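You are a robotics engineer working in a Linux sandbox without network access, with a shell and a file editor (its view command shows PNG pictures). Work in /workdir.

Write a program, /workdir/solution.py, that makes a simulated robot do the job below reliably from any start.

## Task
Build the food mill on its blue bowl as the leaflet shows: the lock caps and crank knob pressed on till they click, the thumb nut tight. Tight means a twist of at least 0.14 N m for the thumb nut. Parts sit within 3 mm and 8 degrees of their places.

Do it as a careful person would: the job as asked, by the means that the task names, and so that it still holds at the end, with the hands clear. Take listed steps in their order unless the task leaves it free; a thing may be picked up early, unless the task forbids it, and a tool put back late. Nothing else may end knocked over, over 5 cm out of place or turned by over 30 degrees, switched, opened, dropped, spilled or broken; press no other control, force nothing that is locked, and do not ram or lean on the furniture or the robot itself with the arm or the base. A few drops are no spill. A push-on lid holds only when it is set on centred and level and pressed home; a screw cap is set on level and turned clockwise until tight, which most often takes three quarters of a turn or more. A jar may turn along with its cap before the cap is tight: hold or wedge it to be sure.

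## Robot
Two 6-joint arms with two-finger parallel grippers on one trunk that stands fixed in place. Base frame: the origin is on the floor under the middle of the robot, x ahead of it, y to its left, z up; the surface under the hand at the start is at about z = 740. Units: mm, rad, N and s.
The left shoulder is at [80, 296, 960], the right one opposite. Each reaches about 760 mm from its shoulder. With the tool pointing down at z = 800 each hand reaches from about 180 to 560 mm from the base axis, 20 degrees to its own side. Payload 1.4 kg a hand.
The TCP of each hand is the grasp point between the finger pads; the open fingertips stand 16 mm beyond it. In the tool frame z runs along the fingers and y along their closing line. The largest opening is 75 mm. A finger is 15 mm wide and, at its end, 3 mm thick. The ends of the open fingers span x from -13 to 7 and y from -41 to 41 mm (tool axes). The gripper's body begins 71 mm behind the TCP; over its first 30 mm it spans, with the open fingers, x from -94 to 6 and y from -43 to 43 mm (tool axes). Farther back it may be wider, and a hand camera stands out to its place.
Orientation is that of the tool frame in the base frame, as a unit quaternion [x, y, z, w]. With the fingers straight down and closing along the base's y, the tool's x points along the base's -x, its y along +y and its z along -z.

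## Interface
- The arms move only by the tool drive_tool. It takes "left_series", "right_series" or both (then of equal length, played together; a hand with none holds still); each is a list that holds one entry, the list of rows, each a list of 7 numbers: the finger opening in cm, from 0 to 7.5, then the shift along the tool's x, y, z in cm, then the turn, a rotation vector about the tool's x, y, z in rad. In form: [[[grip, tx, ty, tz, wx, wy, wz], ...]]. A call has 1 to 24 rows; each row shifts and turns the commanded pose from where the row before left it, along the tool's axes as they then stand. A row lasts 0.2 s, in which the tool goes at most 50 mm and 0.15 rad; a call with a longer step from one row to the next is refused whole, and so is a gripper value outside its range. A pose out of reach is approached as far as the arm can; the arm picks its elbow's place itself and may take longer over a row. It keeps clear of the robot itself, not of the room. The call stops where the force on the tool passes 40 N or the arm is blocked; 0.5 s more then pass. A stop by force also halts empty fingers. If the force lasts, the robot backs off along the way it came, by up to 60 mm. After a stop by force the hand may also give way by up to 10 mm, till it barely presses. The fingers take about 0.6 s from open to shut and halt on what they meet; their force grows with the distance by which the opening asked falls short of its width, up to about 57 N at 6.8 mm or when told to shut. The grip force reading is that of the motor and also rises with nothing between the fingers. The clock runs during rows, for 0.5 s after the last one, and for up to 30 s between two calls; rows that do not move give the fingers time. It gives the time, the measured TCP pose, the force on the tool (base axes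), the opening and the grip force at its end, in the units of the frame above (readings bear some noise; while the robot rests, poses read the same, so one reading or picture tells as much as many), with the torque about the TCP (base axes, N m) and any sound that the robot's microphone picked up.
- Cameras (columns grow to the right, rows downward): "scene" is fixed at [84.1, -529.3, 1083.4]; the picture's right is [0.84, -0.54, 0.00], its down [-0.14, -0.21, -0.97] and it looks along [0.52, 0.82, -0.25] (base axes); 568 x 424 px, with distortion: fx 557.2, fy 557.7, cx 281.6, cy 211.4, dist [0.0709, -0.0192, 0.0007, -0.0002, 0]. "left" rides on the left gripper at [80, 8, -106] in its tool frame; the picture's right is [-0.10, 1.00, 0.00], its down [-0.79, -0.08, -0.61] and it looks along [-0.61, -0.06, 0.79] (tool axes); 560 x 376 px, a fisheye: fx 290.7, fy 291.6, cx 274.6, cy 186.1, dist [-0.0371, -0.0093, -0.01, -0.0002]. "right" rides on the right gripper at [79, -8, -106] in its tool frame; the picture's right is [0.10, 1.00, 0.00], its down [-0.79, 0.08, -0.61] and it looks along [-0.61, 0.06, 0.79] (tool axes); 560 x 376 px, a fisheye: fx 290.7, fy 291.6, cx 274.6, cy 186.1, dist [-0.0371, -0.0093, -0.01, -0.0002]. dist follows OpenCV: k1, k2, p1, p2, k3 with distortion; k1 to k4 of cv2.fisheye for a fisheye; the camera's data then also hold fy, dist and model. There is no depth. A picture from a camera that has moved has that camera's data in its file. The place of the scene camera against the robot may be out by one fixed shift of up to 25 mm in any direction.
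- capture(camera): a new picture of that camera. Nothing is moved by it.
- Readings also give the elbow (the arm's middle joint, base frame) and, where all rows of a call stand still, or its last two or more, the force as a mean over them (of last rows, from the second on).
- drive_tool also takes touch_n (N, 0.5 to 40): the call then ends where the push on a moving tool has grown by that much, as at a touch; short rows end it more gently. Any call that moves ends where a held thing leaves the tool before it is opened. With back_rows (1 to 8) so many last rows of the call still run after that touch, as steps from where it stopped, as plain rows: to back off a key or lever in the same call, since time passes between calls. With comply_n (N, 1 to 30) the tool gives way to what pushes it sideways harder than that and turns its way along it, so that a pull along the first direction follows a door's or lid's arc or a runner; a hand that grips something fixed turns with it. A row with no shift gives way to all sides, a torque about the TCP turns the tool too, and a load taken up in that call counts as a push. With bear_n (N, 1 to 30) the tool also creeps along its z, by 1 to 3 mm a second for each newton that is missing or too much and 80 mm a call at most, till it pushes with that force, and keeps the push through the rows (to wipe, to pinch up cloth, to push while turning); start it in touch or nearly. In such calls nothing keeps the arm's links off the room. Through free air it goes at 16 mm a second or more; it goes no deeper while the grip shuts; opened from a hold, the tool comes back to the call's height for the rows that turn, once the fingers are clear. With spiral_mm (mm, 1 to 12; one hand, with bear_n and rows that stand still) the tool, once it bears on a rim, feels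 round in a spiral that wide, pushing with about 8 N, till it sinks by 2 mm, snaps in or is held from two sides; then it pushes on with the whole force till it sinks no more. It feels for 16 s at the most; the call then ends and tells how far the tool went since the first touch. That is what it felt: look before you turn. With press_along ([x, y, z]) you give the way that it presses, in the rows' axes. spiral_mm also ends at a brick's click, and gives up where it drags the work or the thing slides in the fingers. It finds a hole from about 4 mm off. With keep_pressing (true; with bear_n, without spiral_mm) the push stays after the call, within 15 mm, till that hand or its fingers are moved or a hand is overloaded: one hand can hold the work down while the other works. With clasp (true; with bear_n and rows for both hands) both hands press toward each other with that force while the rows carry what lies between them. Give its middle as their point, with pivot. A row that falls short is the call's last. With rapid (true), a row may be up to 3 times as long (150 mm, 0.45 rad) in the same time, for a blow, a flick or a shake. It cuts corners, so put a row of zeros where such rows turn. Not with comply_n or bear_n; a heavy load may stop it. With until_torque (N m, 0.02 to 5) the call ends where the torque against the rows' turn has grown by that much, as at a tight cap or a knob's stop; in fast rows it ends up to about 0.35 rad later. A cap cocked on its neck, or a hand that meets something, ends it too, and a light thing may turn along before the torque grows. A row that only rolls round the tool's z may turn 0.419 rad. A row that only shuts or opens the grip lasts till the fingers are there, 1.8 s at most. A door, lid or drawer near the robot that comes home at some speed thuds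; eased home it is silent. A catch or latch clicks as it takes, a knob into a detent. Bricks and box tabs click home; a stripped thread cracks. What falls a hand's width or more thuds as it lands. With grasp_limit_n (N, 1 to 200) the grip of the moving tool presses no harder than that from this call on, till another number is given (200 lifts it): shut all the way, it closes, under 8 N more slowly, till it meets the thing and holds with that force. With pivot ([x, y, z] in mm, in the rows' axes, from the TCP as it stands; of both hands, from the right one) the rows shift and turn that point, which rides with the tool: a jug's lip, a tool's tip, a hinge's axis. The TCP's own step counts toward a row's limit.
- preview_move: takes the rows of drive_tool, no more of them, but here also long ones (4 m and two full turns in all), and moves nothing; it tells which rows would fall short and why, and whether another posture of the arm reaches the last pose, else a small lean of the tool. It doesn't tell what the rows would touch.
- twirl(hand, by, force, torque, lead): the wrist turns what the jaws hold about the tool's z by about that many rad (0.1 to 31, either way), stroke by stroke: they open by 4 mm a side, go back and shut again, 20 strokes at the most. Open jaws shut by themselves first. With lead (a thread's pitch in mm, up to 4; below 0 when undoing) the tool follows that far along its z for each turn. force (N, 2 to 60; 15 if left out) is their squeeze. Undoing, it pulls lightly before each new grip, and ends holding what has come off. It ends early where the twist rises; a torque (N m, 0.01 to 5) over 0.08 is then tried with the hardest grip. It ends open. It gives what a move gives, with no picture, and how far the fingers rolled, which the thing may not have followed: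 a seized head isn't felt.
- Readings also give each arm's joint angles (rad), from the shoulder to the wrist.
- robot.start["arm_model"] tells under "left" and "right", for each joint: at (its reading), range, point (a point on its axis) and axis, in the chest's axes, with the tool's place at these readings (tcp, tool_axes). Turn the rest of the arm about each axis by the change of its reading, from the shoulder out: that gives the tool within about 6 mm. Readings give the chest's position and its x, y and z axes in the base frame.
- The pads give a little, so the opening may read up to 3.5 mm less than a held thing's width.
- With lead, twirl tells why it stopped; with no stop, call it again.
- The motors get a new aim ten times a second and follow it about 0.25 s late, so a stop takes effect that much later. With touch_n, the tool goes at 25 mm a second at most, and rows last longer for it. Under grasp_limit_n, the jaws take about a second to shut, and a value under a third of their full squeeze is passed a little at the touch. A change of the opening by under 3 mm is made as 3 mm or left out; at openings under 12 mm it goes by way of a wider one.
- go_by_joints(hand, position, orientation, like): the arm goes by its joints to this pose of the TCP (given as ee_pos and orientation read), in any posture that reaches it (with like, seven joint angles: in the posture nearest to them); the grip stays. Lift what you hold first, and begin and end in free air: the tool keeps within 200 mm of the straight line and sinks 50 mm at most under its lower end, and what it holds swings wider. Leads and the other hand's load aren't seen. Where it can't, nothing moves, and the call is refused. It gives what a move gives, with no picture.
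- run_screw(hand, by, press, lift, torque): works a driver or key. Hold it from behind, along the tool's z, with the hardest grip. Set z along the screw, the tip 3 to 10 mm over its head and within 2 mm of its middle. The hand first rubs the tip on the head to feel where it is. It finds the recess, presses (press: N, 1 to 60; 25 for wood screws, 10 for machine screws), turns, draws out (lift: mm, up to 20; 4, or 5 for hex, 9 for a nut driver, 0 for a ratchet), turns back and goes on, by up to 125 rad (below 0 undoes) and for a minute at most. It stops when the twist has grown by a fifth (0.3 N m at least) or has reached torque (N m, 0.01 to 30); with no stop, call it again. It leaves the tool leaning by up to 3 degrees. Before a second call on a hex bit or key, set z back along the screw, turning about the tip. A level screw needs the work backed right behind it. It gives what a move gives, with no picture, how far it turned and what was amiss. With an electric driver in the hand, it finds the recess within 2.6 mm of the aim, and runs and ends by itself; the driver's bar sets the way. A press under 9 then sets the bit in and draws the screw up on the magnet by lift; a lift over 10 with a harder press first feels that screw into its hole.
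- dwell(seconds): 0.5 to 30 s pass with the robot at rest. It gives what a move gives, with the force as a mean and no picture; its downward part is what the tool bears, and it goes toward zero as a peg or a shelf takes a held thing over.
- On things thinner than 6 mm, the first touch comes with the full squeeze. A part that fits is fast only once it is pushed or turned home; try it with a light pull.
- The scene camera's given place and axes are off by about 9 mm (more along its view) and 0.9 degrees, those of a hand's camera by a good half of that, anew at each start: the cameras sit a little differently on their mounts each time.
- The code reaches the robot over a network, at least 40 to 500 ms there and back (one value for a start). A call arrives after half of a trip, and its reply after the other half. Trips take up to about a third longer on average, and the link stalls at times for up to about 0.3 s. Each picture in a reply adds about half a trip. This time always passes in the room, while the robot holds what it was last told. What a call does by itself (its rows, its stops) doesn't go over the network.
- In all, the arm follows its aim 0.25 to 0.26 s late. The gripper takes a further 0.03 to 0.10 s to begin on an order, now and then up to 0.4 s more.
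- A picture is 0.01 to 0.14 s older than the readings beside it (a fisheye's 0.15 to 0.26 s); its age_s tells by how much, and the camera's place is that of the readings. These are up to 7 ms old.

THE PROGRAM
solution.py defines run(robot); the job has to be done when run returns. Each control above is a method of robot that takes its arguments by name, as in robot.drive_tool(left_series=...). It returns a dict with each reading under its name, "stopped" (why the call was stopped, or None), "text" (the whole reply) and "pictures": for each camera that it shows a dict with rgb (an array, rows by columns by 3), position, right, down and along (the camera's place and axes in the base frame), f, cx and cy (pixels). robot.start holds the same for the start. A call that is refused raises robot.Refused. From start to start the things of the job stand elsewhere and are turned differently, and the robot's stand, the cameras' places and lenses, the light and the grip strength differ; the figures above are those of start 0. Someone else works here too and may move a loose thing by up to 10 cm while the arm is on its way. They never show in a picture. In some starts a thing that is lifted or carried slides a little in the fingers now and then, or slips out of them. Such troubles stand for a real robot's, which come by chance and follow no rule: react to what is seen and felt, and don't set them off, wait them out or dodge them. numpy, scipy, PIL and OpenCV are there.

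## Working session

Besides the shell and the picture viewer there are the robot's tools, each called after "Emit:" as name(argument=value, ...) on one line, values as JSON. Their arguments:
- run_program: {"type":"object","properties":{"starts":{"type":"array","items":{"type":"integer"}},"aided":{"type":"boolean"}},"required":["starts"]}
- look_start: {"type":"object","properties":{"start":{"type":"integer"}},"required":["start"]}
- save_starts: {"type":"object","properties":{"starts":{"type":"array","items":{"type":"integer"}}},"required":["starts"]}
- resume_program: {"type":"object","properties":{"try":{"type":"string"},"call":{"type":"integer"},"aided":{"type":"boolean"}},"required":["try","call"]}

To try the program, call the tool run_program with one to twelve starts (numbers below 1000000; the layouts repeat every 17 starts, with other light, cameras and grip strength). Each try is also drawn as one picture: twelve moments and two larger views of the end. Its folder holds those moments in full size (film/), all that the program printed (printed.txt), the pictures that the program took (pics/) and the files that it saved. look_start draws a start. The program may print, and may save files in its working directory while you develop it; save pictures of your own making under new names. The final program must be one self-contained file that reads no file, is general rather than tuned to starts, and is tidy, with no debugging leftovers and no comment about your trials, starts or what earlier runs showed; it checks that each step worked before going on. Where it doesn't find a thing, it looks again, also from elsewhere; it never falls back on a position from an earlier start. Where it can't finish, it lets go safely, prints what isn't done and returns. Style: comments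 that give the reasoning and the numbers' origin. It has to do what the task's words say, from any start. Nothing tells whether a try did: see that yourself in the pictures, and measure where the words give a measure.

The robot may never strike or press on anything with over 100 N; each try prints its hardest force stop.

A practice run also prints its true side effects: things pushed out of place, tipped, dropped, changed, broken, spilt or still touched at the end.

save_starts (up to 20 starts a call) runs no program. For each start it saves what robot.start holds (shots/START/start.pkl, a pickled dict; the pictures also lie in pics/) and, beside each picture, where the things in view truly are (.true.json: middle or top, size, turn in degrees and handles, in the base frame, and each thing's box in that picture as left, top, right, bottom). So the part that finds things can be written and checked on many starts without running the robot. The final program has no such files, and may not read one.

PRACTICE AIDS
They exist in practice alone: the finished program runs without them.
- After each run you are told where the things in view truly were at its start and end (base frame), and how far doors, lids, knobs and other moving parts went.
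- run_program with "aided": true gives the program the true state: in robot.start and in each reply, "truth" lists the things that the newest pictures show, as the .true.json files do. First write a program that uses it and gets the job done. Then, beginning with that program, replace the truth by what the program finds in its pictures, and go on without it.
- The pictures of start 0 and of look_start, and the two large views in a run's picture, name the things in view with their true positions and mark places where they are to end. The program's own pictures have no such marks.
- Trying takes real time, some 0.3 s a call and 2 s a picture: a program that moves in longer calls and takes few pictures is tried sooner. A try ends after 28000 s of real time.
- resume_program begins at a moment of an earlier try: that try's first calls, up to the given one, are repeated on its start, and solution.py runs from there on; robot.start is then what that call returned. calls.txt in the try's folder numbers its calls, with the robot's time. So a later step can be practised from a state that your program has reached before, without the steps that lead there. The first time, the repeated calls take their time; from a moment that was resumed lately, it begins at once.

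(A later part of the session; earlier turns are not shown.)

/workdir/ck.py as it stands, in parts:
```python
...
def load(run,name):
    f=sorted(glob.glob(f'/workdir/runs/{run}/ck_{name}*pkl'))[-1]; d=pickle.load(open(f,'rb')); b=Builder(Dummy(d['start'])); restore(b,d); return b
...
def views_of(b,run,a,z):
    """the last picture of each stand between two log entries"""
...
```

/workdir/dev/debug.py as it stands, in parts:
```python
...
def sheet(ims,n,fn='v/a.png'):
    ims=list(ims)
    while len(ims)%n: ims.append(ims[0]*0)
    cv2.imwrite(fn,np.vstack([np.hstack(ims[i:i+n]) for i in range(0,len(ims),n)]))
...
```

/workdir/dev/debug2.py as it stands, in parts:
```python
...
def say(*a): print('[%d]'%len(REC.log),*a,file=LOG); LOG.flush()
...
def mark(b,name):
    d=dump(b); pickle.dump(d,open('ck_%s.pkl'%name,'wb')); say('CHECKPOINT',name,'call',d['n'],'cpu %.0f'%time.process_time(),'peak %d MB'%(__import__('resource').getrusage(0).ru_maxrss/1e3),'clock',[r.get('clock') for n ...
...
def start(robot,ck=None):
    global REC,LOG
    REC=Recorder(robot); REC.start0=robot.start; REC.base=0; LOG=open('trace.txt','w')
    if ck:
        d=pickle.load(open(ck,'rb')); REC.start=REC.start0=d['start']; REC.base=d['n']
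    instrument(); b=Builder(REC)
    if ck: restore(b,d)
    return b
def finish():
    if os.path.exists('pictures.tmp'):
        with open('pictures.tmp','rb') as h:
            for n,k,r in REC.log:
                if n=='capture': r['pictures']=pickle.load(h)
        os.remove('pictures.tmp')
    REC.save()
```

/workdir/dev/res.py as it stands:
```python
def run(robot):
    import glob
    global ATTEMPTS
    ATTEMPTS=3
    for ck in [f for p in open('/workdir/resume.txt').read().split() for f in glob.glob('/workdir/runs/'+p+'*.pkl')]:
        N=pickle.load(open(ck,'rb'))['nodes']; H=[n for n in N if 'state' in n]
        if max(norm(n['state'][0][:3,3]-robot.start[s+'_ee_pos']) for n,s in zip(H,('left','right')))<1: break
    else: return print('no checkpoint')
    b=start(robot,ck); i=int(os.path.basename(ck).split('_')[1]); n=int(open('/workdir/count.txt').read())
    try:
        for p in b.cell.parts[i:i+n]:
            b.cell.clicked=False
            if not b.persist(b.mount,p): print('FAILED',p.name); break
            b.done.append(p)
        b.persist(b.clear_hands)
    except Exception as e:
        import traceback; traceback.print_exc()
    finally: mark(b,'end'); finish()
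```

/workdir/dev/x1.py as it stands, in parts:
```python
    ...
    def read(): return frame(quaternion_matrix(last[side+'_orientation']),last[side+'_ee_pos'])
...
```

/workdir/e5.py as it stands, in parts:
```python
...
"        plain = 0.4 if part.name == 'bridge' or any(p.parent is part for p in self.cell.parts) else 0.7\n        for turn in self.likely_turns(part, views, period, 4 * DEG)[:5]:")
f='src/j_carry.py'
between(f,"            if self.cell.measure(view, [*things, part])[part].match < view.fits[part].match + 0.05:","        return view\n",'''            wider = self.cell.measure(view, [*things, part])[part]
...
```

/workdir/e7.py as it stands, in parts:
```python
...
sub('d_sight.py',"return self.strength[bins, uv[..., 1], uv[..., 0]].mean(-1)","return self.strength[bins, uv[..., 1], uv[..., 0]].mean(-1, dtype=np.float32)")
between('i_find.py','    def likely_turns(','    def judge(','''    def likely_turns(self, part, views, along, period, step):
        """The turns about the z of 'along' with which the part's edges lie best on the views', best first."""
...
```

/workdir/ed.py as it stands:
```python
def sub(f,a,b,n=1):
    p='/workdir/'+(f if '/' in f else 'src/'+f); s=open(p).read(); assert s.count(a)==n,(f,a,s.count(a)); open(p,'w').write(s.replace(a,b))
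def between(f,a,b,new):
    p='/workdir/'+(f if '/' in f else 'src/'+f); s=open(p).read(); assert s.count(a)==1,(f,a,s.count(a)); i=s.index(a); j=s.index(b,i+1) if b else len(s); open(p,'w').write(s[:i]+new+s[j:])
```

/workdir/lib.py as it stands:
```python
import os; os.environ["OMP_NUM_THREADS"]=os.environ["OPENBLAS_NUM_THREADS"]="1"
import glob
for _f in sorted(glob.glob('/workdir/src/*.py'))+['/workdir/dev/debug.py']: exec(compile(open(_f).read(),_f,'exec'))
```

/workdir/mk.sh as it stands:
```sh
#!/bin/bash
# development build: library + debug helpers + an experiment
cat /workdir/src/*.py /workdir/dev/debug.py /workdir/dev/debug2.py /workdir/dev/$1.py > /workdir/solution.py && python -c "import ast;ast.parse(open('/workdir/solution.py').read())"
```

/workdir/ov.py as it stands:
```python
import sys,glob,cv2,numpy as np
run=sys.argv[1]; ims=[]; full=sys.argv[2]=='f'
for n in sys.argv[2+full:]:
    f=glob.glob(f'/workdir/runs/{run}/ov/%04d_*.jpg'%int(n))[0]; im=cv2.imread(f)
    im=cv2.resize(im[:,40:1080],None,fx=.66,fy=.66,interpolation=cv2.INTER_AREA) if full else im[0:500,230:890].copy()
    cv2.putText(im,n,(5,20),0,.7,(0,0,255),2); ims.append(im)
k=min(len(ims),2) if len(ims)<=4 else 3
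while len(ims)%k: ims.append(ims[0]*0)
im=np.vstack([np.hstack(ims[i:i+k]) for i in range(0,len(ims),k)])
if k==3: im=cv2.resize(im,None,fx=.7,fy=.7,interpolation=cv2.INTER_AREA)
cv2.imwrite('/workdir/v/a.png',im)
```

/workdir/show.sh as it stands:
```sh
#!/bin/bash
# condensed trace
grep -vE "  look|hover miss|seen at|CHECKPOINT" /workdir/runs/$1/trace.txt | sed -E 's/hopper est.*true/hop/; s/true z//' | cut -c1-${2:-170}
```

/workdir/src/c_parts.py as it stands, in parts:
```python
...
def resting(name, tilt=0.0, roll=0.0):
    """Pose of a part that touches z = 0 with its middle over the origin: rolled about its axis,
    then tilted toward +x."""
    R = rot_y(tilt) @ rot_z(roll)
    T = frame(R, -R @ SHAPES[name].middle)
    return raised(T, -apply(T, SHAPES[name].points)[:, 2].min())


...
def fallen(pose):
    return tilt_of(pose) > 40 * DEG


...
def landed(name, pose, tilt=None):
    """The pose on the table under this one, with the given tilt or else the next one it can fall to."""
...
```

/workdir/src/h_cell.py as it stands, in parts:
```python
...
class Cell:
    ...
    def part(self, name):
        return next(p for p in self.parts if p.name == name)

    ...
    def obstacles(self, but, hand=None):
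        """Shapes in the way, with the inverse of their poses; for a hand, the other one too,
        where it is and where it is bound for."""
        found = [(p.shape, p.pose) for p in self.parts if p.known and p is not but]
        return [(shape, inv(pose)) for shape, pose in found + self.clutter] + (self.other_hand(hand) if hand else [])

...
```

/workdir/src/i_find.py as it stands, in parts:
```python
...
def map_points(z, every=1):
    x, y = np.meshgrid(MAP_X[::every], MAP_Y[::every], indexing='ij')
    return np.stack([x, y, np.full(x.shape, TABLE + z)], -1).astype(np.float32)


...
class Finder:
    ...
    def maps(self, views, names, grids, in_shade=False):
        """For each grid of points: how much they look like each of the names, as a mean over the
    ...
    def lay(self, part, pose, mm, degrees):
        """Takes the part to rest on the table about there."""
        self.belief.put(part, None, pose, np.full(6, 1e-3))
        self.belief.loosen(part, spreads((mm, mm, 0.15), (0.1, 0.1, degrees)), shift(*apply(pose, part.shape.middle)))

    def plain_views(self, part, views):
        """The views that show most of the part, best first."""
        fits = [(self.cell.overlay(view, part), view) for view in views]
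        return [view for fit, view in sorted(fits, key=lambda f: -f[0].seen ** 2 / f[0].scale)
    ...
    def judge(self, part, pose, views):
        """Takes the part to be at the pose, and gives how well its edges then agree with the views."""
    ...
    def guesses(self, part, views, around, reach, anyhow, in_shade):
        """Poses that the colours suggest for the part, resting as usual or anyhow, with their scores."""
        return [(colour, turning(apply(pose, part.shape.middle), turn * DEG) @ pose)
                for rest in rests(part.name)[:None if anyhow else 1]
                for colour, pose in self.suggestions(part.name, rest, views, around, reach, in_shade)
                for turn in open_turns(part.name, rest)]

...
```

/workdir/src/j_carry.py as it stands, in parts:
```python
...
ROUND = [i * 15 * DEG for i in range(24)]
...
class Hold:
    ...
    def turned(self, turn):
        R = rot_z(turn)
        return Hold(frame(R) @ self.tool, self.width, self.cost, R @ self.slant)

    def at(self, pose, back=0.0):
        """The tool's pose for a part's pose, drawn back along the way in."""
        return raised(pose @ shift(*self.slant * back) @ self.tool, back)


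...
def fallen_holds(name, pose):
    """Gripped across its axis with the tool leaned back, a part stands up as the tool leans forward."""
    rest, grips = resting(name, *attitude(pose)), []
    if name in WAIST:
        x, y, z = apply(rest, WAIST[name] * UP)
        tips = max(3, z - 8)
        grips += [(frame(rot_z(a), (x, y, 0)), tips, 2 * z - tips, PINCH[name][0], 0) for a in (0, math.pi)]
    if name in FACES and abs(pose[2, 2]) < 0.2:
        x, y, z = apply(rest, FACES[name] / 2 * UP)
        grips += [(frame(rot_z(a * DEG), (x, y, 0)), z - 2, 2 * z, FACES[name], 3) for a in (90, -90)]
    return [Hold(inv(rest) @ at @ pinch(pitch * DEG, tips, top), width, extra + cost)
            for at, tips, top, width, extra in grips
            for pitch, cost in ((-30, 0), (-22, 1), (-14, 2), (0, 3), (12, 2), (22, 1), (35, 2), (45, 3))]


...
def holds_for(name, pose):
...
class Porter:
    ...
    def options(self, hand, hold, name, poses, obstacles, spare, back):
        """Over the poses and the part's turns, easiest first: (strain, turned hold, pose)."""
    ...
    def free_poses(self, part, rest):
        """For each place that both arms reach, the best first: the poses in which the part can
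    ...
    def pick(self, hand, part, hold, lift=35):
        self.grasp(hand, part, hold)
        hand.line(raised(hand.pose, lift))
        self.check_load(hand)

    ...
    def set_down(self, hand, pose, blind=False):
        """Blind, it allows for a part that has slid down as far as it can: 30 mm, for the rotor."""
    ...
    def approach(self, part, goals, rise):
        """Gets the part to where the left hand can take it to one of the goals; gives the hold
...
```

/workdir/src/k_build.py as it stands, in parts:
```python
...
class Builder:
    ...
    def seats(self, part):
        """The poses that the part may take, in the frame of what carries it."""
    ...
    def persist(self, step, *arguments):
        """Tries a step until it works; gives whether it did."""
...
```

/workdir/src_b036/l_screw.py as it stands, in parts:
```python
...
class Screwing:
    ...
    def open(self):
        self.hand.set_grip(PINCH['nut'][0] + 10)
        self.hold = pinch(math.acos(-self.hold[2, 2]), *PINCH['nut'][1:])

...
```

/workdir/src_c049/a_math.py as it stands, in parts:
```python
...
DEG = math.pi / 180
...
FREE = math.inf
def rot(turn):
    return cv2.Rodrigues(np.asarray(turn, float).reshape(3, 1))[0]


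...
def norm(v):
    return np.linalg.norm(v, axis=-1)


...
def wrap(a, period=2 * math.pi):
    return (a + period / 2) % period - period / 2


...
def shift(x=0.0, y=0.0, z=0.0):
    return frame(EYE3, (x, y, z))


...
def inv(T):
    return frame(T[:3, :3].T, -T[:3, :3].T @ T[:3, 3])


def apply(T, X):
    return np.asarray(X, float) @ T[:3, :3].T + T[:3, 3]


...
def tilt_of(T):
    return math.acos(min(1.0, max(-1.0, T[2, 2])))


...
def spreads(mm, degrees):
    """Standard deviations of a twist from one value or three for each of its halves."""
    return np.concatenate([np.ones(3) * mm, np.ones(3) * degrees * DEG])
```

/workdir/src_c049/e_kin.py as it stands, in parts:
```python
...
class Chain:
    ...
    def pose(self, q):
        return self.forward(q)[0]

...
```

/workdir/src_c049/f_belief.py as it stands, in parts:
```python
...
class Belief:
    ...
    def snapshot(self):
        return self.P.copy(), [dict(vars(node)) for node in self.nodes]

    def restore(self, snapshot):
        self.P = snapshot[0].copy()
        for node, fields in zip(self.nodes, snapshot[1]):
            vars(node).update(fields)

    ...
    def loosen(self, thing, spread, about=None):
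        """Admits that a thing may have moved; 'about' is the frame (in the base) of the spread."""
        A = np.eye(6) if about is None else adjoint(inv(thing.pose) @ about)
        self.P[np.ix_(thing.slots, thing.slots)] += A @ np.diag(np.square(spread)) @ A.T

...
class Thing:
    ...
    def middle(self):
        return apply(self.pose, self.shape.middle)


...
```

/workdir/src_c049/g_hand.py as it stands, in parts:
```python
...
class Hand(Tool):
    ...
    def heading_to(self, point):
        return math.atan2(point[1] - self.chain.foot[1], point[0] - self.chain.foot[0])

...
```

Emit:
resume_program(try="048_start127", call=326, aided=true)

```text
start 127: the program ran to its end; ended at 694 s after 178 calls; force stops 0; side effects: none; picture: runs/050_start127/film.png
truly, at the start (base frame, mm): mill bowl middle [514.0, 116.0, 771.0], turned -92.0 degrees; mill hopper middle [561.0, 349.0, 786.0], turned -138.0 degrees; sieve disc middle [570.0, -169.0, 754.0], turned 142.0 degrees; mill rotor middle [564.0, -33.0, 790.0], turned -40.0 degrees; rotor spring middle [423.0, -223.0, 750.0], turned 115.0 degrees; spring collar middle [301.0, -192.0, 745.0], turned 59.0 degrees; mill bridge middle [399.0, -77.0, 745.0], turned 37.0 degrees; mill crank middle [345.0, 335.0, 753.0], turned -126.0 degrees; lock cap middle [474.0, 242.0, 748.0], turned -11.0 degrees; lock cap middle [305.0, 142.0, 748.0], turned -88.0 degrees; thumb nut middle [343.0, 16.0, 751.0], turned 59.0 degrees; crank knob middle [387.0, 216.0, 751.0], turned -70.0 degrees; red tin lid middle [324.0, -306.0, 746.0], turned -91.0 degrees; annatto tin middle [409.0, -307.0, 764.0], turned -91.0 degrees; orange tin lid middle [322.0, -386.0, 746.0], turned -91.0 degrees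; thyme tin middle [407.0, -387.0, 764.0], turned -91.0 degrees
truly, at the end (base frame, mm): mill bowl middle [514.0, 116.0, 771.0], turned -92.0 degrees; mill hopper middle [513.0, 116.0, 830.0], turned 176.0 degrees; sieve disc middle [512.0, 117.0, 801.0], turned -135.0 degrees; mill rotor middle [573.0, 15.0, 758.0], turned 37.0 degrees; rotor spring middle [423.0, -223.0, 750.0], turned 115.0 degrees; spring collar middle [301.0, -192.0, 745.0], turned 59.0 degrees; mill bridge middle [399.0, -77.0, 745.0], turned 37.0 degrees; mill crank middle [345.0, 335.0, 753.0], turned -126.0 degrees; lock cap middle [474.0, 242.0, 748.0], turned -11.0 degrees; lock cap middle [305.0, 142.0, 748.0], turned -88.0 degrees; thumb nut middle [343.0, 16.0, 751.0], turned 59.0 degrees; crank knob middle [387.0, 216.0, 751.0], turned -70.0 degrees; orange tin lid middle [322.0, -386.0, 746.0], turned -91.0 degrees; green tin lid middle [321.0, -466.0, 746.0], turned -91.0 degrees; thyme tin middle [407.0, -387.0, 764.0], turned -91.0 degrees; chili tin middle [406.0, -467.0, 764.0], turned -91.0 degrees
Setback: the rotor is not where it was seen.
Setback: the rotor is not where it was seen.
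Setback: the rotor is not where it was seen.
FAILED rotor
```

```bash
cd /workdir; ./show.sh 050_start127 170 | head -40
```

```text
[0] == rotor
[6]  mill hop [513 116 830] y176 t0 z784
[6] SEARCH rotor
[14]  find True rotor est [572.8  11.6 758.8] y42 t109.0 z774.9 true [573  15 758] y37 t109 z704
[21]  pick right pitch 45 rotor est [572.3  11.8 758.7] y-119 t108.9 z774.7 true [573  15 758] y37 t109 z704
[25] SETBACK the rotor is not where it was seen
[25] WITHDRAW left None False
[29] WITHDRAW right None False
[33] == rotor
[40]  mill hop [513 116 830] y176 t0 z784
[40] SEARCH rotor
[48]  find True rotor est [572.8  11.2 758.9] y42 t108.9 z774.9 true [573  15 758] y37 t109 z704
[55]  pick right pitch 45 rotor est [572.8  12.4 758.7] y-119 t108.8 z774.7 true [573  15 758] y37 t109 z704
[59] SETBACK the rotor is not where it was seen
[59] WITHDRAW left None False
[63] WITHDRAW right None False
[67] == rotor
[73]  mill hop [513 116 830] y176 t0 z784
[73] SEARCH rotor
[80]  find True rotor est [572.5  11.3 758.7] y42 t109.0 z774.8 true [573  15 758] y37 t109 z704
[86]  pick right pitch 45 rotor est [573.1  11.8 758.6] y-119 t108.9 z774.7 true [573  15 758] y37 t109 z704
[90] SETBACK the rotor is not where it was seen
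[90] WITHDRAW left None False
[94] WITHDRAW right None False
```

```bash
cd /workdir; sed -n '/\[14\]/,/\[25\] SETB/p' runs/050_start127/trace.txt | cut -c1-150; ls runs/050_start127/ov | head -8 | tr '\n' ' '; python ov.py 050_start127 $(ls runs/050_start127/ov | sed -n 3,6p | cut -c1-4 | sed 's/^0*//')
```

```text
[14]  find True rotor est [572.8  11.6 758.8] y42 t109.0 z774.9 true [573  15 758] y37 t109 z704
[17]   look l bow:0.62 hop:0.83 rot:0.79
[20]   look l bow:0.00! hop:0.82 rot:0.78 bri:0.92
[21]  pick right pitch 45 rotor est [572.3  11.8 758.7] y-119 t108.9 z774.7 true [573  15 758] y37 t109 z704
[25]   look r bow:0.74 hop:0.84 rot:0.40!
[25] SETBACK the rotor is not where it was seen
0004_left.jpg 0006_left.jpg 0017_left.jpg 0020_left.jpg 0025_right.jpg 0037_left.jpg 0040_left.jpg 0052_left.jpg 
```

View /workdir/v/a.png

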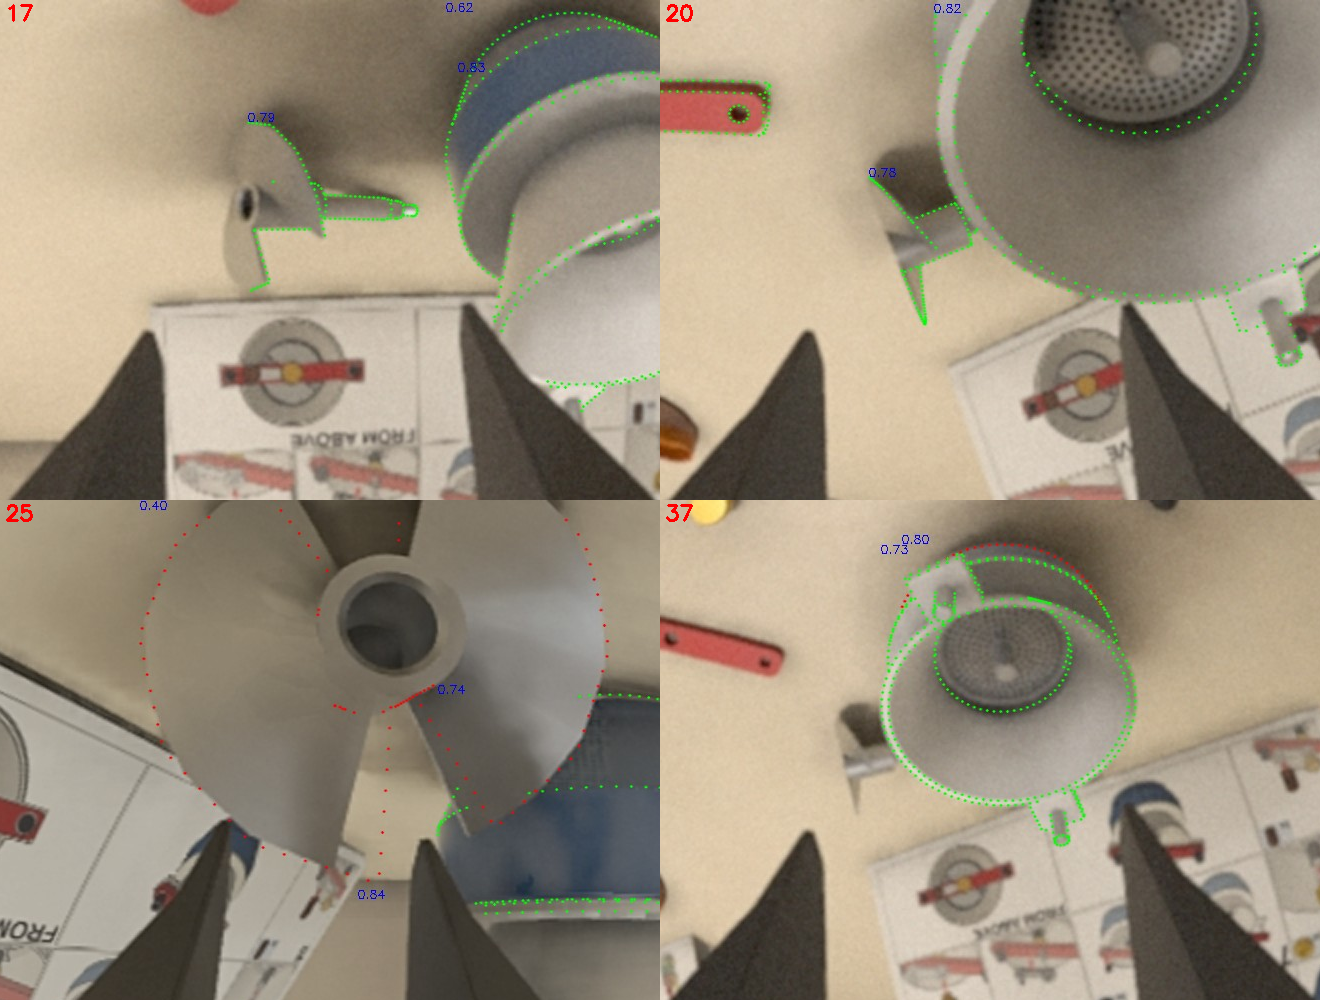

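```bash
cd /workdir; cat > e10.py <<'E'
from ed import *
sub('i_find.py',"""shift(*apply(pose, part.shape.middle)))

    def plain_views""","""shift(*apply(pose, part.shape.middle)))
        if part.name == 'rotor' and fallen(pose):       # it may lie anywhere on its rim
            self.belief.loosen(part, spreads(0.7, (0.7, 0.7, 10)))

    def plain_views""")
E
python e10.py; ./mk.sh res
```

```text
(no output)
```

Emit:
resume_program(try="048_start127", call=326, aided=true)

```text
start 127: the program ran to its end; ended at 657 s after 189 calls; force stops 0; side effects: none; picture: runs/051_start127/film.png
truly, at the start (base frame, mm): mill bowl middle [514.0, 116.0, 771.0], turned -92.0 degrees; mill hopper middle [561.0, 349.0, 786.0], turned -138.0 degrees; sieve disc middle [570.0, -169.0, 754.0], turned 142.0 degrees; mill rotor middle [564.0, -33.0, 790.0], turned -40.0 degrees; rotor spring middle [423.0, -223.0, 750.0], turned 115.0 degrees; spring collar middle [301.0, -192.0, 745.0], turned 59.0 degrees; mill bridge middle [399.0, -77.0, 745.0], turned 37.0 degrees; mill crank middle [345.0, 335.0, 753.0], turned -126.0 degrees; lock cap middle [474.0, 242.0, 748.0], turned -11.0 degrees; lock cap middle [305.0, 142.0, 748.0], turned -88.0 degrees; thumb nut middle [343.0, 16.0, 751.0], turned 59.0 degrees; crank knob middle [387.0, 216.0, 751.0], turned -70.0 degrees; red tin lid middle [324.0, -306.0, 746.0], turned -91.0 degrees; annatto tin middle [409.0, -307.0, 764.0], turned -91.0 degrees; orange tin lid middle [322.0, -386.0, 746.0], turned -91.0 degrees; thyme tin middle [407.0, -387.0, 764.0], turned -91.0 degrees
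truly, at the end (base frame, mm): mill bowl middle [514.0, 116.0, 771.0], turned -92.0 degrees; mill hopper middle [513.0, 116.0, 830.0], turned 176.0 degrees; sieve disc middle [512.0, 117.0, 801.0], turned -135.0 degrees; mill rotor middle [573.0, 15.0, 758.0], turned 37.0 degrees; rotor spring middle [423.0, -223.0, 750.0], turned 115.0 degrees; spring collar middle [301.0, -192.0, 745.0], turned 59.0 degrees; mill bridge middle [399.0, -77.0, 745.0], turned 37.0 degrees; mill crank middle [345.0, 335.0, 753.0], turned -126.0 degrees; lock cap middle [305.0, 142.0, 748.0], turned -88.0 degrees; thumb nut middle [343.0, 16.0, 751.0], turned 59.0 degrees; crank knob middle [387.0, 216.0, 751.0], turned -70.0 degrees; orange tin lid middle [322.0, -386.0, 746.0], turned -91.0 degrees; green tin lid middle [321.0, -466.0, 746.0], turned -91.0 degrees; thyme tin middle [407.0, -387.0, 764.0], turned -91.0 degrees; chili tin middle [406.0, -467.0, 764.0], turned -91.0 degrees; red tin lid middle [324.0, -306.0, 746.0], turned -91.0 degrees
Setback: there is no way to hold the rotor.
Setback: there is no way to hold the rotor.
Setback: there is no way to hold the rotor.
FAILED rotor
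```

```bash
cd /workdir; ./show.sh 051_start127 170 | head -40
```

```text
[0] == rotor
[6]  mill hop [513 116 830] y176 t0 z784
[6] SEARCH rotor
[14]  find True rotor est [572.4  12.7 758.3] y33 t108.6 z774.2 true [573  15 758] y37 t109 z704
[21] SETBACK there is no way to hold the rotor
[21] WITHDRAW left None False
[25] WITHDRAW right None False
[29] == rotor
[34]  mill hop [513 116 830] y176 t0 z784
[34] SEARCH rotor
[42]  find True rotor est [573.2  12.2 758. ] y34 t109.1 z774.2 true [573  15 758] y37 t109 z704
[49] SETBACK there is no way to hold the rotor
[49] WITHDRAW left None False
[53] WITHDRAW right None False
[57] == rotor
[62]  mill hop [513 116 830] y176 t0 z784
[62] SEARCH rotor
[70]  find False rotor est [573.9  11.9 757.9] y50 t108.7 z773.8 true [573  15 758] y37 t109 z704
[90]  find True rotor est [573.9  10.2 757.8] y38 t108.7 z773.7 true [573  15 758] y37 t109 z704
[97] SETBACK there is no way to hold the rotor
[97] WITHDRAW left None False
[101] WITHDRAW right None False
```

```bash
cd /workdir; grep "CHECKPOINT 3_" runs/048_start12[57]/trace.txt runs/048_start119/trace.txt | cut -c1-80; cat > dev/rot.py <<'E'
def run(robot):
    import glob
    global ATTEMPTS
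    ATTEMPTS=3
    for ck in glob.glob('/workdir/runs/048_*/ck_3_*.pkl'):
        N=pickle.load(open(ck,'rb'))['nodes']; H=[n for n in N if 'state' in n]
        if max(norm(n['state'][0][:3,3]-robot.start[s+'_ee_pos']) for n,s in zip(H,('left','right')))<.3: break
    b=start(robot,ck); c=b.cell; P=b.porter; p=c.part('rotor'); want=float(open('/workdir/count.txt').read())*DEG
    try:
        P.approach(p,[c.part('disc').pose@s for s in b.seats(p)],85)
        for poses in P.free_poses(p,resting('rotor',72*DEG,0)):
            poses=[q for q in poses if abs(wrap(math.atan2(q[1,2],q[0,2])-c.left.heading_to(q[:3,3])-want))<20*DEG]
            best=(FREE,)
            for hold in holds_for('rotor',p.pose):
                t=P.options(c.left,hold,'rotor',[p.pose],c.obstacles(p),20,45)
                for a in ROUND:
                  for q in poses if t else []:
                    g=P.options(c.left,hold.turned(a),'rotor',[q],c.obstacles(p),8,35)
                    if g and g[0][0]<best[0]: best=g[0][0],t[0][1],g[0][1].at(q)@inv(t[0][1].tool)
            if best[0]<FREE: break
        P.pick(c.left,p,best[1]); P.set_down(c.left,best[2]); b.finder.lay(p,landed('rotor',best[2],109*DEG),20,20); b.shaken=True
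        say('LAID')
        if not b.persist(b.mount,p): print('FAILED',p.name)
        b.persist(b.clear_hands)
    except Exception as e:
        import traceback; traceback.print_exc()
    finally: mark(b,'end'); finish()
E
python - <<'E'
from ed import *
sub('j_carry.py',"(22, 1), (35, 2), (45, 3))]","(22, 1), (33, 2), (39, 2.5), (45, 3))]")
E
echo 0 > count.txt; ./mk.sh rot
```

```text
runs/048_start125/trace.txt:[187] CHECKPOINT 3_187 call 266 cpu 27 peak 217 MB c
runs/048_start127/trace.txt:[196] CHECKPOINT 3_196 call 286 cpu 42 peak 247 MB c
runs/048_start127/trace.txt:[221] CHECKPOINT 3_221 call 326 cpu 44 peak 248 MB c
runs/048_start127/trace.txt:[277] CHECKPOINT 3_277 call 427 cpu 62 peak 341 MB c
runs/048_start127/trace.txt:[324] CHECKPOINT 3_324 call 511 cpu 75 peak 341 MB c
runs/048_start119/trace.txt:[173] CHECKPOINT 3_173 call 231 cpu 25 peak 218 MB c
```

Emit:
resume_program(try="048_start125", call=266, aided=true)

```text
start 125: the program ran to its end; ended at 273 s after 13 calls; force stops 0; side effects: none; picture: runs/052_start125/film.png
truly, at the start (base frame, mm): mill bowl middle [533.0, 149.0, 771.0], turned -98.0 degrees; mill hopper middle [609.0, 393.0, 786.0], turned 26.0 degrees; sieve disc middle [615.0, -153.0, 754.0], turned 49.0 degrees; mill rotor middle [632.0, -22.0, 790.0], turned -49.0 degrees; rotor spring middle [451.0, 306.0, 750.0], turned 145.0 degrees; spring collar middle [372.0, 106.0, 745.0], turned -70.0 degrees; mill bridge middle [461.0, -33.0, 745.0], turned -93.0 degrees; mill crank middle [381.0, 242.0, 753.0], turned 179.0 degrees; lock cap middle [486.0, -138.0, 748.0], turned 135.0 degrees; lock cap middle [516.0, -162.0, 748.0], turned -57.0 degrees; thumb nut middle [490.0, -200.0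, 751.0], turned -153.0 degrees; crank knob middle [372.0, 38.0, 751.0], turned -60.0 degrees; red tin lid middle [359.0, -271.0, 746.0], turned -91.0 degrees; annatto tin middle [444.0, -272.0, 764.0], turned -91.0 degrees; orange tin lid middle [358.0, -351.0, 746.0], turned -91.0 degrees; thyme tin middle [443.0, -352.0, 764.0], turned -91.0 degrees
truly, at the end (base frame, mm): mill bowl middle [533.0, 149.0, 771.0], turned -98.0 degrees; mill hopper middle [533.0, 150.0, 830.0], turned -5.0 degrees; mill rotor middle [632.0, -22.0, 790.0], turned -49.0 degrees; rotor spring middle [451.0, 306.0, 750.0], turned 145.0 degrees; spring collar middle [372.0, 106.0, 745.0], turned -70.0 degrees; mill bridge middle [461.0, -33.0, 745.0], turned -93.0 degrees; mill crank middle [381.0, 242.0, 753.0], turned 179.0 degrees; lock cap middle [486.0, -138.0, 748.0], turned 135.0 degrees; lock cap middle [516.0, -162.0, 748.0], turned -57.0 degrees; thumb nut middle [490.0, -200.0, 751.0], turned -153.0 degrees; crank knob middle [372.0, 38.0, 751.0], turned -60.0 degrees; green tin lid middle [356.0, -431.0, 746.0], turned -91.0 degrees; orange tin lid middle [358.0, -351.0, 746.0], turned -91.0 degrees; chili tin middle [441.0, -432.0, 764.0], turned -91.0 degrees; thyme tin middle [443.0, -352.0, 764.0], turned -91.0 degrees; red tin lid middle [359.0, -271.0, 746.0], turned -91.0 degrees
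Traceback (most recent call last):
  File "solution.py", line 3018, in run
    P.pick(c.left,p,best[1]); P.set_down(c.left,best[2]); b.finder.lay(p,landed('rotor',best[2],109*DEG),20,20); b.shaken=True
                    ~~~~^^^
IndexError: tuple index out of range
```

```bash
cd /workdir; ./show.sh 052_start125 170 | head -40
```

```text
(no output)
```

```bash
cd /workdir; cat > t103.py <<'E'
from ck import *
for s in (118,119,121,122,124,125,126,129):
    f=sorted(glob.glob(f'runs/048_start{s}/ck_3_*'))[0]; b=load(f'048_start{s}',os.path.basename(f)[3:-4]); c=b.cell; P=b.porter; p=c.part('rotor'); out=[]
    for poses in itertools.islice(P.free_poses(p,resting('rotor',70*DEG,0)),25):
        for hold in holds_for('rotor',p.pose)[4:7]:
            t=P.options(c.left,hold,'rotor',[p.pose],c.obstacles(p),20,45)
            for q in poses if t else []:
                g=P.options(c.left,hold.turned(0),'rotor',[q],c.obstacles(p),8,35)
                if g: out.append((round(g[0][0]),q[:2,3].round(0).tolist(),round(wrap(math.atan2(q[1,2],q[0,2])-c.left.heading_to(q[:3,3]))/DEG)))
    print(s,pickle.load(open(f,'rb'))['n'],p.middle.round(0),sorted(out)[:3])
E
timeout 500 python t103.py
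```

```text
118 171 [588.   8. 789.] [(63, [520.0, -17.0], -115), (63, [520.0, -17.0], -115), (63, [520.0, -17.0], -115)]
119 231 [572. 106. 789.] [(7, [320.0, 67.0], -48), (13, [340.0, 67.0], -50), (15, [340.0, 87.0], -53)]
121 268 [597.   1. 790.] [(46, [360.0, 167.0], -66), (46, [360.0, 167.0], -66), (47, [360.0, 107.0], -57)]
122 273 [638. -38. 789.] []
124 228 [607.   0. 789.] [(60, [423.0, 80.0], -89), (61, [423.0, 80.0], -89), (65, [423.0, 100.0], -91)]
125 266 [632. -27. 790.] [(39, [400.0, -77.0], -102), (43, [400.0, -57.0], -104), (47, [420.0, -57.0], -105)]
126 233 [527.  87. 790.] [(16, [300.0, 47.0], -43), (16, [323.0, 0.0], -71), (18, [300.0, 67.0], -46)]
129 224 [ 527. -111.  790.] [(14, [457.0, 200.0], 74), (15, [437.0, 200.0], 75), (15, [437.0, 200.0], 75)]
```

```bash
cd /workdir; echo -48 > count.txt
```

```text
(no output)
```

Emit:
resume_program(try="048_start119", call=231, aided=true)

```text
start 119: the program ran to its end; ended at 276 s after 76 calls; force stops 0; side effects: none; picture: runs/053_start119/film.png
truly, at the start (base frame, mm): mill bowl middle [525.0, 252.0, 771.0], turned -91.0 degrees; mill hopper middle [553.0, 457.0, 786.0], turned -79.0 degrees; sieve disc middle [614.0, -77.0, 754.0], turned -123.0 degrees; mill rotor middle [570.0, 109.0, 790.0], turned -51.0 degrees; rotor spring middle [348.0, 418.0, 750.0], turned 7.0 degrees; spring collar middle [342.0, 238.0, 745.0], turned -31.0 degrees; mill bridge middle [449.0, -15.0, 745.0], turned 49.0 degrees; mill crank middle [382.0, 536.0, 753.0], turned 162.0 degrees; lock cap middle [413.0, 93.0, 748.0], turned 126.0 degrees; lock cap middle [384.0, 294.0, 748.0], turned 119.0 degrees; thumb nut middle [409.0, 190.0, 751.0], turned 179.0 degrees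; crank knob middle [300.0, 105.0, 751.0], turned -149.0 degrees; green tin lid middle [321.0, -325.0, 746.0], turned -91.0 degrees; chili tin middle [406.0, -326.0, 764.0], turned -91.0 degrees; orange tin lid middle [322.0, -245.0, 746.0], turned -91.0 degrees; spacer tube middle [318.0, -545.0, 765.0], turned -91.0 degrees
truly, at the end (base frame, mm): mill bowl middle [525.0, 252.0, 771.0], turned -91.0 degrees; mill hopper middle [524.0, 252.0, 830.0], turned -162.0 degrees; sieve disc middle [525.0, 253.0, 801.0], turned -58.0 degrees; mill rotor middle [570.0, 109.0, 790.0], turned -51.0 degrees; rotor spring middle [348.0, 418.0, 750.0], turned 7.0 degrees; spring collar middle [342.0, 238.0, 745.0], turned -31.0 degrees; mill bridge middle [449.0, -15.0, 745.0], turned 49.0 degrees; mill crank middle [382.0, 536.0, 753.0], turned 162.0 degrees; lock cap middle [413.0, 93.0, 748.0], turned 126.0 degrees; lock cap middle [384.0, 294.0, 748.0], turned 119.0 degrees; thumb nut middle [409.0, 190.0, 751.0], turned 179.0 degrees; crank knob middle [300.0, 105.0, 751.0], turned -149.0 degrees; leaflet middle [774.0, 248.0, 873.0], turned -91.0 degrees; annatto tin middle [409.0, -166.0, 764.0], turned -91.0 degrees; red tin lid middle [324.0, -165.0, 746.0], turned -91.0 degrees; spice deck middle [548.0, -233.0, 755.0], turned -76.0 degrees
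Traceback (most recent call last):
  File "solution.py", line 3007, in run
    P.approach(p,[c.part('disc').pose@s for s in b.seats(p)],85)
    ~~~~~~~~~~^^^^^^^^^^^^^^^^^^^^^^^^^^^^^^^^^^^^^^^^^^^^^^^^^^
  File "solution.py", line 2191, in approach
    self.locate(part)
    ~~~~~~~~~~~^^^^^^
  File "solution.py", line 2180, in locate
    there = part.known and not part.astray and self.finder.confirm(self.cell.hand_for(part.middle), part)
                                               ~~~~~~~~~~~~~~~~~~~^^^^^^^^^^^^^^^^^^^^^^^^^^^^^^^^^^^^^^^
  File "solution.py", line 1806, in confirm
    cell.go_see(hand, part.middle, 230, 15 * DEG)
    ~~~~~~~~~~~^^^^^^^^^^^^^^^^^^^^^^^^^^^^^^^^^^
  File "solution.py", line 1435, in go_see
    self.take(hand, *best, grip)
    ~~~~~~~~~^^^^^^^^^^^^^^^^^^^
  File "solution.py", line 2906, in g
    r=f(self,*a,**k)
  File "solution.py", line 1366, in take
    raise Setback(f'no clear way for the {hand.side} arm')
<run_path>.Setback: no clear way for the right arm
```

```bash
cd /workdir; ./show.sh 053_start119 170 | head -40
```

```text
[1]  tight way right -inf
[1] SETBACK no clear way for the right arm
```

```bash
cd /workdir; python - <<'E'
from ed import *
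sub('dev/rot.py',"<.3: break\n","<1: break\n    else: return print('no checkpoint')\n    print(ck)\n")
E
./mk.sh rot
```

```text
(no output)
```

Emit:
resume_program(try="048_start119", call=231, aided=true)

```text
start 119: the program ran to its end; ended at 1006 s after 507 calls; force stops 0; side effects: none; picture: runs/054_start119/film.png
truly, at the start (base frame, mm): mill bowl middle [525.0, 252.0, 771.0], turned -91.0 degrees; mill hopper middle [553.0, 457.0, 786.0], turned -79.0 degrees; sieve disc middle [614.0, -77.0, 754.0], turned -123.0 degrees; mill rotor middle [570.0, 109.0, 790.0], turned -51.0 degrees; rotor spring middle [348.0, 418.0, 750.0], turned 7.0 degrees; spring collar middle [342.0, 238.0, 745.0], turned -31.0 degrees; mill bridge middle [449.0, -15.0, 745.0], turned 49.0 degrees; mill crank middle [382.0, 536.0, 753.0], turned 162.0 degrees; lock cap middle [413.0, 93.0, 748.0], turned 126.0 degrees; lock cap middle [384.0, 294.0, 748.0], turned 119.0 degrees; thumb nut middle [409.0, 190.0, 751.0], turned 179.0 degrees; crank knob middle [300.0, 105.0, 751.0], turned -149.0 degrees; green tin lid middle [321.0, -325.0, 746.0], turned -91.0 degrees; chili tin middle [406.0, -326.0, 764.0], turned -91.0 degrees; orange tin lid middle [322.0, -245.0, 746.0], turned -91.0 degrees; spacer tube middle [318.0, -545.0, 765.0], turned -91.0 degrees
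truly, at the end (base frame, mm): mill bowl middle [525.0, 252.0, 771.0], turned -91.0 degrees; mill hopper middle [525.0, 252.0, 830.0], turned -161.0 degrees; sieve disc middle [524.0, 251.0, 801.0], turned -51.0 degrees; mill rotor middle [524.0, 252.0, 840.0], turned 30.0 degrees; rotor spring middle [348.0, 418.0, 750.0], turned 7.0 degrees; spring collar middle [342.0, 238.0, 745.0], turned -31.0 degrees; mill bridge middle [449.0, -15.0, 745.0], turned 49.0 degrees; mill crank middle [382.0, 536.0, 753.0], turned 162.0 degrees; lock cap middle [413.0, 93.0, 748.0], turned 126.0 degrees; lock cap middle [384.0, 294.0, 748.0], turned 119.0 degrees; thumb nut middle [409.0, 190.0, 751.0], turned 179.0 degrees; crank knob middle [300.0, 105.0, 751.0], turned -149.0 degrees; green tin lid middle [321.0, -325.0, 746.0], turned -91.0 degrees; chili tin middle [406.0, -326.0, 764.0], turned -91.0 degrees; spacer tube middle [318.0, -545.0, 765.0], turned -91.0 degrees; basil tin middle [403.0, -546.0, 766.0], turned -91.0 degrees
/workdir/runs/048_start119/ck_3_173.pkl
Setback: the rotor is nowhere to be seen.
Setback: the rotor is nowhere to be seen.
```

```bash
cd /workdir; ./show.sh 054_start119 170 | head -40
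```

```text
[5]  pick left pitch 50 rotor est [572.1 106.3 789.4] y128 t0.4 z739.9 true [570 109 790] y-51 t0 z740
[17]  picked left open 10.1 slid [-0.3  0.1  0.6 -0.   0.3 -0.1]
[28]  lower rotor -> -0.5 at [ 2.3  4.  -2. ] F [-0.58 -0.56  4.08]
[31] LAID
[31] == rotor
[36]  mill hop [524 252 830] y-162 t0 z784
[36] SEARCH rotor
[45]  find False rotor est [360.   20.  760.8] y-129 t109.0 z776.9 true [370  13 758] y74 t109 z704
[67]  find False rotor est [360.   20.  760.8] y-129 t109.0 z776.9 true [370  13 758] y74 t109 z704
[83]  find False rotor est [360.   20.  760.8] y-129 t109.0 z776.9 true [370  13 758] y74 t109 z704
[83] SETBACK the rotor is nowhere to be seen
[83] WITHDRAW left None False
[87] WITHDRAW right None False
[91] == rotor
[98]  mill hop [524 252 830] y-162 t0 z784
[98] SEARCH rotor
[107]  find False rotor est [360.   20.  760.8] y-129 t109.0 z776.9 true [370  13 758] y74 t109 z704
[128]  find False rotor est [360.   20.  760.8] y-129 t109.0 z776.9 true [370  13 758] y74 t109 z704
[143]  find False rotor est [360.   20.  760.8] y-129 t109.0 z776.9 true [370  13 758] y74 t109 z704
[143] SETBACK the rotor is nowhere to be seen
[143] WITHDRAW left None False
[147] WITHDRAW right None False
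[151] == rotor
[156]  mill hop [524 252 830] y-162 t0 z784
[156] SEARCH rotor
[165]  find False rotor est [360.   20.  760.8] y-129 t109.0 z776.9 true [370  13 758] y74 t109 z704
[185]  find True rotor est [373.9  11.1 757.6] y-105 t109.1 z773.8 true [370  13 758] y74 t109 z704
[194]  pick left pitch 0 rotor est [373.   10.7 757.3] y-110 t108.8 z773.3 true [370  13 758] y74 t109 z704
[209]  picked left open 10.1 slid [ 0.8 -0.1 -2.3 -0.   0.2 -2. ]
[219]  lower rotor -> -0.5 at [ 5.2 -5.2 -2.1] F [-2.26  1.41  5.92]
[222] SEARCH rotor
[232]  find True rotor est [335.   29.1 789.6] y-16 t0.0 z740.1 true [333  31 790] y-16 t0 z740
[239]  pick left pitch 22 rotor est [335.5  28.1 789.3] y163 t0.2 z739.8 true [333  31 790] y-16 t0 z740
[250]  picked left open 10.1 slid [-0.1  0.5  0.4  0.1 -0.3  1.9]
[291]  lower rotor -> 26.5 at [-2.3  0.2 25.3] F [-1.19  0.55  1.83]
[292]   !! ['the left tool went since the first touch: [4.4, -0.1, -0.1]']
[292]  feel rotor -> 1.0 at [ 2.9 -0.1 -0.5] F [-0.52 -0.02  4.5 ]
[304]  left rotor est [528.  250.  840.1] y-147 t0.5 z790.6 true [524 252 840] y30 t0 z790 | hop [525 252 830] y-161 t0 z784
```

```bash
cd /workdir; cat > t102.py <<'E'
from ck import *
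import time
ims=[]
for run,ckn,ranges,true in (('054_start119','end',((36,45),(45,67),(98,107)),(373,11)),('051_start127','end',((6,14),(62,70)),(573,12))):
  b=load(run,ckn); F=b.finder; p=b.cell.part('rotor'); p.known=False
  for a,z in ranges:
    V=views_of(b,run,a,z); print(run,len(V))
    for sc,pose in F.guesses(p,V,true,100,True,False):
        keep=b.belief.snapshot(); m=F.judge(p,pose,V)
        print('  %.2f %.2f'%(sc,m),(apply(pose,p.shape.middle)[:2]-true).round(0),round(tilt_of(pose)/DEG),'%.0f'%(math.atan2(pose[1,2],pose[0,2])/DEG),'->',(p.middle[:2]-true).round(0),'%.0f'%(math.atan2(p.pose[1,2],p.pose[0,2])/DEG))
        b.belief.restore(keep)
    i,j=int((true[0]-190)/2.5),int((true[1]+380)/2.5)
    for h in (5,20,35):
        (l,seen),=F.maps(V,('rotor','table'),[map_points(h)],False)
        im=np.dstack([seen*.3,l[...,1]*seen,l[...,0]*seen])[i-36:i+36,j-36:j+36]; ims.append(cv2.resize(np.uint8(im*255),None,fx=3,fy=3,interpolation=0))
sheet(ims,6)
E
timeout 400 python t102.py
```

```text
054_start119 3
  0.27 0.36 [ 2. 34.] 0 0 -> [ 2. 34.] 0
  0.33 0.36 [ 2. 22.] 109 89 -> [ 2. 22.] 89
  0.33 0.40 [ 2. 21.] 109 99 -> [ 4. 22.] 98
  0.33 0.44 [ 2. 22.] 109 79 -> [-2. 27.] 78
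  0.33 0.39 [ 2. 22.] 109 -91 -> [ 4. 19.] -90
  0.33 0.39 [ 2. 22.] 109 -81 -> [ 4. 19.] -90
  0.33 0.39 [ 2. 21.] 109 -101 -> [ 4. 19.] -90
  0.30 0.32 [34. 69.] 109 45 -> [34. 69.] 45
  0.30 0.34 [34. 69.] 109 55 -> [34. 69.] 55
  0.30 0.30 [34. 69.] 109 35 -> [34. 69.] 35
  0.30 0.28 [34. 69.] 109 -135 -> [34. 69.] -135
  0.30 0.27 [35. 69.] 109 -125 -> [35. 69.] -125
  0.30 0.29 [35. 69.] 109 -145 -> [35. 69.] -145
  0.27 0.32 [-33.  56.] 109 171 -> [-33.  56.] 171
  0.27 0.29 [-33.  56.] 109 -179 -> [-33.  56.] -179
  0.27 0.38 [-33.  56.] 109 161 -> [-33.  56.] 161
  0.27 0.29 [-33.  56.] 109 -9 -> [-33.  56.] -9
  0.27 0.31 [-33.  56.] 109 1 -> [-33.  56.] 1
  0.27 0.29 [-33.  56.] 109 -19 -> [-33.  56.] -19
054_start119 8
  0.21 0.35 [ 4. 26.] 0 0 -> [ 4. 26.] 0
  0.24 0.34 [ 2. 22.] 109 97 -> [ 2. 22.] 97
  0.24 0.36 [ 2. 22.] 109 107 -> [ 2. 22.] 107
  0.24 0.30 [ 2. 21.] 109 87 -> [ 2. 21.] 87
  0.24 0.36 [ 2. 22.] 109 -83 -> [-6. 17.] -84
  0.24 0.38 [ 2. 22.] 109 -73 -> [-6. 17.] -85
  0.24 0.73 [ 2. 22.] 109 -93 -> [-1.  1.] -83
054_start119 3
  0.28 0.38 [ 2. 34.] 0 0 -> [ 2. 34.] 0
  0.32 0.41 [-0. 22.] 109 82 -> [-0. 22.] 82
  0.32 0.39 [-0. 22.] 109 92 -> [-0. 22.] 92
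  0.32 0.41 [-0. 21.] 109 72 -> [-0. 21.] 72
  0.32 0.41 [-0. 22.] 109 -98 -> [-0. 22.] -98
  0.32 0.43 [-1. 22.] 109 -88 -> [-1. 22.] -88
  0.32 0.36 [-1. 22.] 109 -108 -> [-1. 22.] -108
  0.33 0.29 [34. 69.] 109 45 -> [34. 69.] 45
  0.33 0.30 [34. 69.] 109 55 -> [34. 69.] 55
  0.33 0.34 [34. 69.] 109 35 -> [34. 69.] 35
  0.33 0.27 [34. 69.] 109 -135 -> [34. 69.] -135
  0.33 0.27 [35. 69.] 109 -125 -> [35. 69.] -125
  0.33 0.25 [35. 69.] 109 -145 -> [35. 69.] -145
  0.30 0.35 [-20.  66.] 109 149 -> [-20.  66.] 149
  0.30 0.30 [-21.  66.] 109 159 -> [-21.  66.] 159
  0.30 0.32 [-20.  66.] 109 139 -> [-20.  66.] 139
  0.30 0.34 [-20.  66.] 109 -31 -> [-20.  66.] -31
  0.30 0.33 [-20.  66.] 109 -21 -> [-20.  66.] -21
  0.30 0.33 [-20.  66.] 109 -41 -> [-20.  66.] -41
051_start127 3
  0.43 0.30 [-13.  -4.] 0 0 -> [-13.  -4.] 0
  0.51 0.74 [ 7. 23.] 109 67 -> [0. 1.] 61
  0.51 0.32 [ 7. 23.] 109 77 -> [ 7. 23.] 77
  0.51 0.74 [ 7. 23.] 109 57 -> [0. 1.] 61
  0.51 0.37 [ 7. 23.] 109 -113 -> [ 7. 23.] -113
  0.51 0.37 [ 7. 23.] 109 -103 -> [ 7. 23.] -103
  0.51 0.37 [ 7. 23.] 109 -123 -> [ 7. 23.] -123
  0.41 0.25 [-46.  -7.] 109 179 -> [-46.  -7.] 179
  0.41 0.27 [-46.  -7.] 109 -171 -> [-46.  -7.] -171
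  0.41 0.30 [-46.  -7.] 109 169 -> [-46.  -7.] 169
  0.41 0.27 [-46.  -7.] 109 -1 -> [-46.  -7.] -1
  0.41 0.24 [-46.  -7.] 109 9 -> [-46.  -7.] 9
  0.41 0.29 [-46.  -7.] 109 -11 -> [-46.  -7.] -11
  0.34 0.26 [ 34. -17.] 109 0 -> [ 34. -17.] 0
  0.34 0.30 [ 34. -17.] 109 10 -> [ 34. -17.] 10
  0.34 0.25 [ 34. -17.] 109 -10 -> [ 34. -17.] -10
  0.34 0.37 [ 34. -17.] 109 180 -> [ 34. -17.] 180
  0.34 0.37 [ 34. -17.] 109 -170 -> [ 34. -17.] -170
  0.34 0.39 [ 34. -17.] 109 170 -> [ 34. -17.] 170
051_start127 3
  0.41 0.30 [-8. -2.] 0 0 -> [-8. -2.] 0
  0.48 0.29 [10. 20.] 109 67 -> [10. 20.] 67
  0.48 0.30 [10. 20.] 109 77 -> [10. 20.] 77
  0.48 0.28 [10. 20.] 109 57 -> [10. 20.] 57
  0.48 0.34 [10. 20.] 109 -113 -> [10. 21.] -113
  0.48 0.35 [10. 21.] 109 -103 -> [10. 21.] -103
  0.48 0.33 [ 9. 21.] 109 -123 -> [ 9. 21.] -123
  0.40 0.29 [-40. -12.] 109 179 -> [-40. -12.] 179
  0.40 0.29 [-40. -12.] 109 -171 -> [-40. -12.] -171
  0.40 0.26 [-40. -12.] 109 169 -> [-40. -12.] 169
  0.40 0.25 [-40. -12.] 109 -1 -> [-40. -12.] -1
  0.40 0.27 [-40. -12.] 109 9 -> [-40. -12.] 9
  0.40 0.29 [-40. -12.] 109 -11 -> [-40. -12.] -11
  0.32 0.36 [ 30. -24.] 109 0 -> [ 20. -32.] -8
  0.32 0.30 [ 30. -24.] 109 10 -> [ 30. -24.] 10
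  0.32 0.33 [ 30. -24.] 109 -10 -> [ 30. -24.] -10
  0.32 0.42 [ 30. -24.] 109 180 -> [ 33. -24.] 179
  0.32 0.41 [ 29. -25.] 109 -170 -> [ 29. -25.] -170
  0.32 0.37 [ 29. -24.] 109 170 -> [ 29. -24.] 170
```

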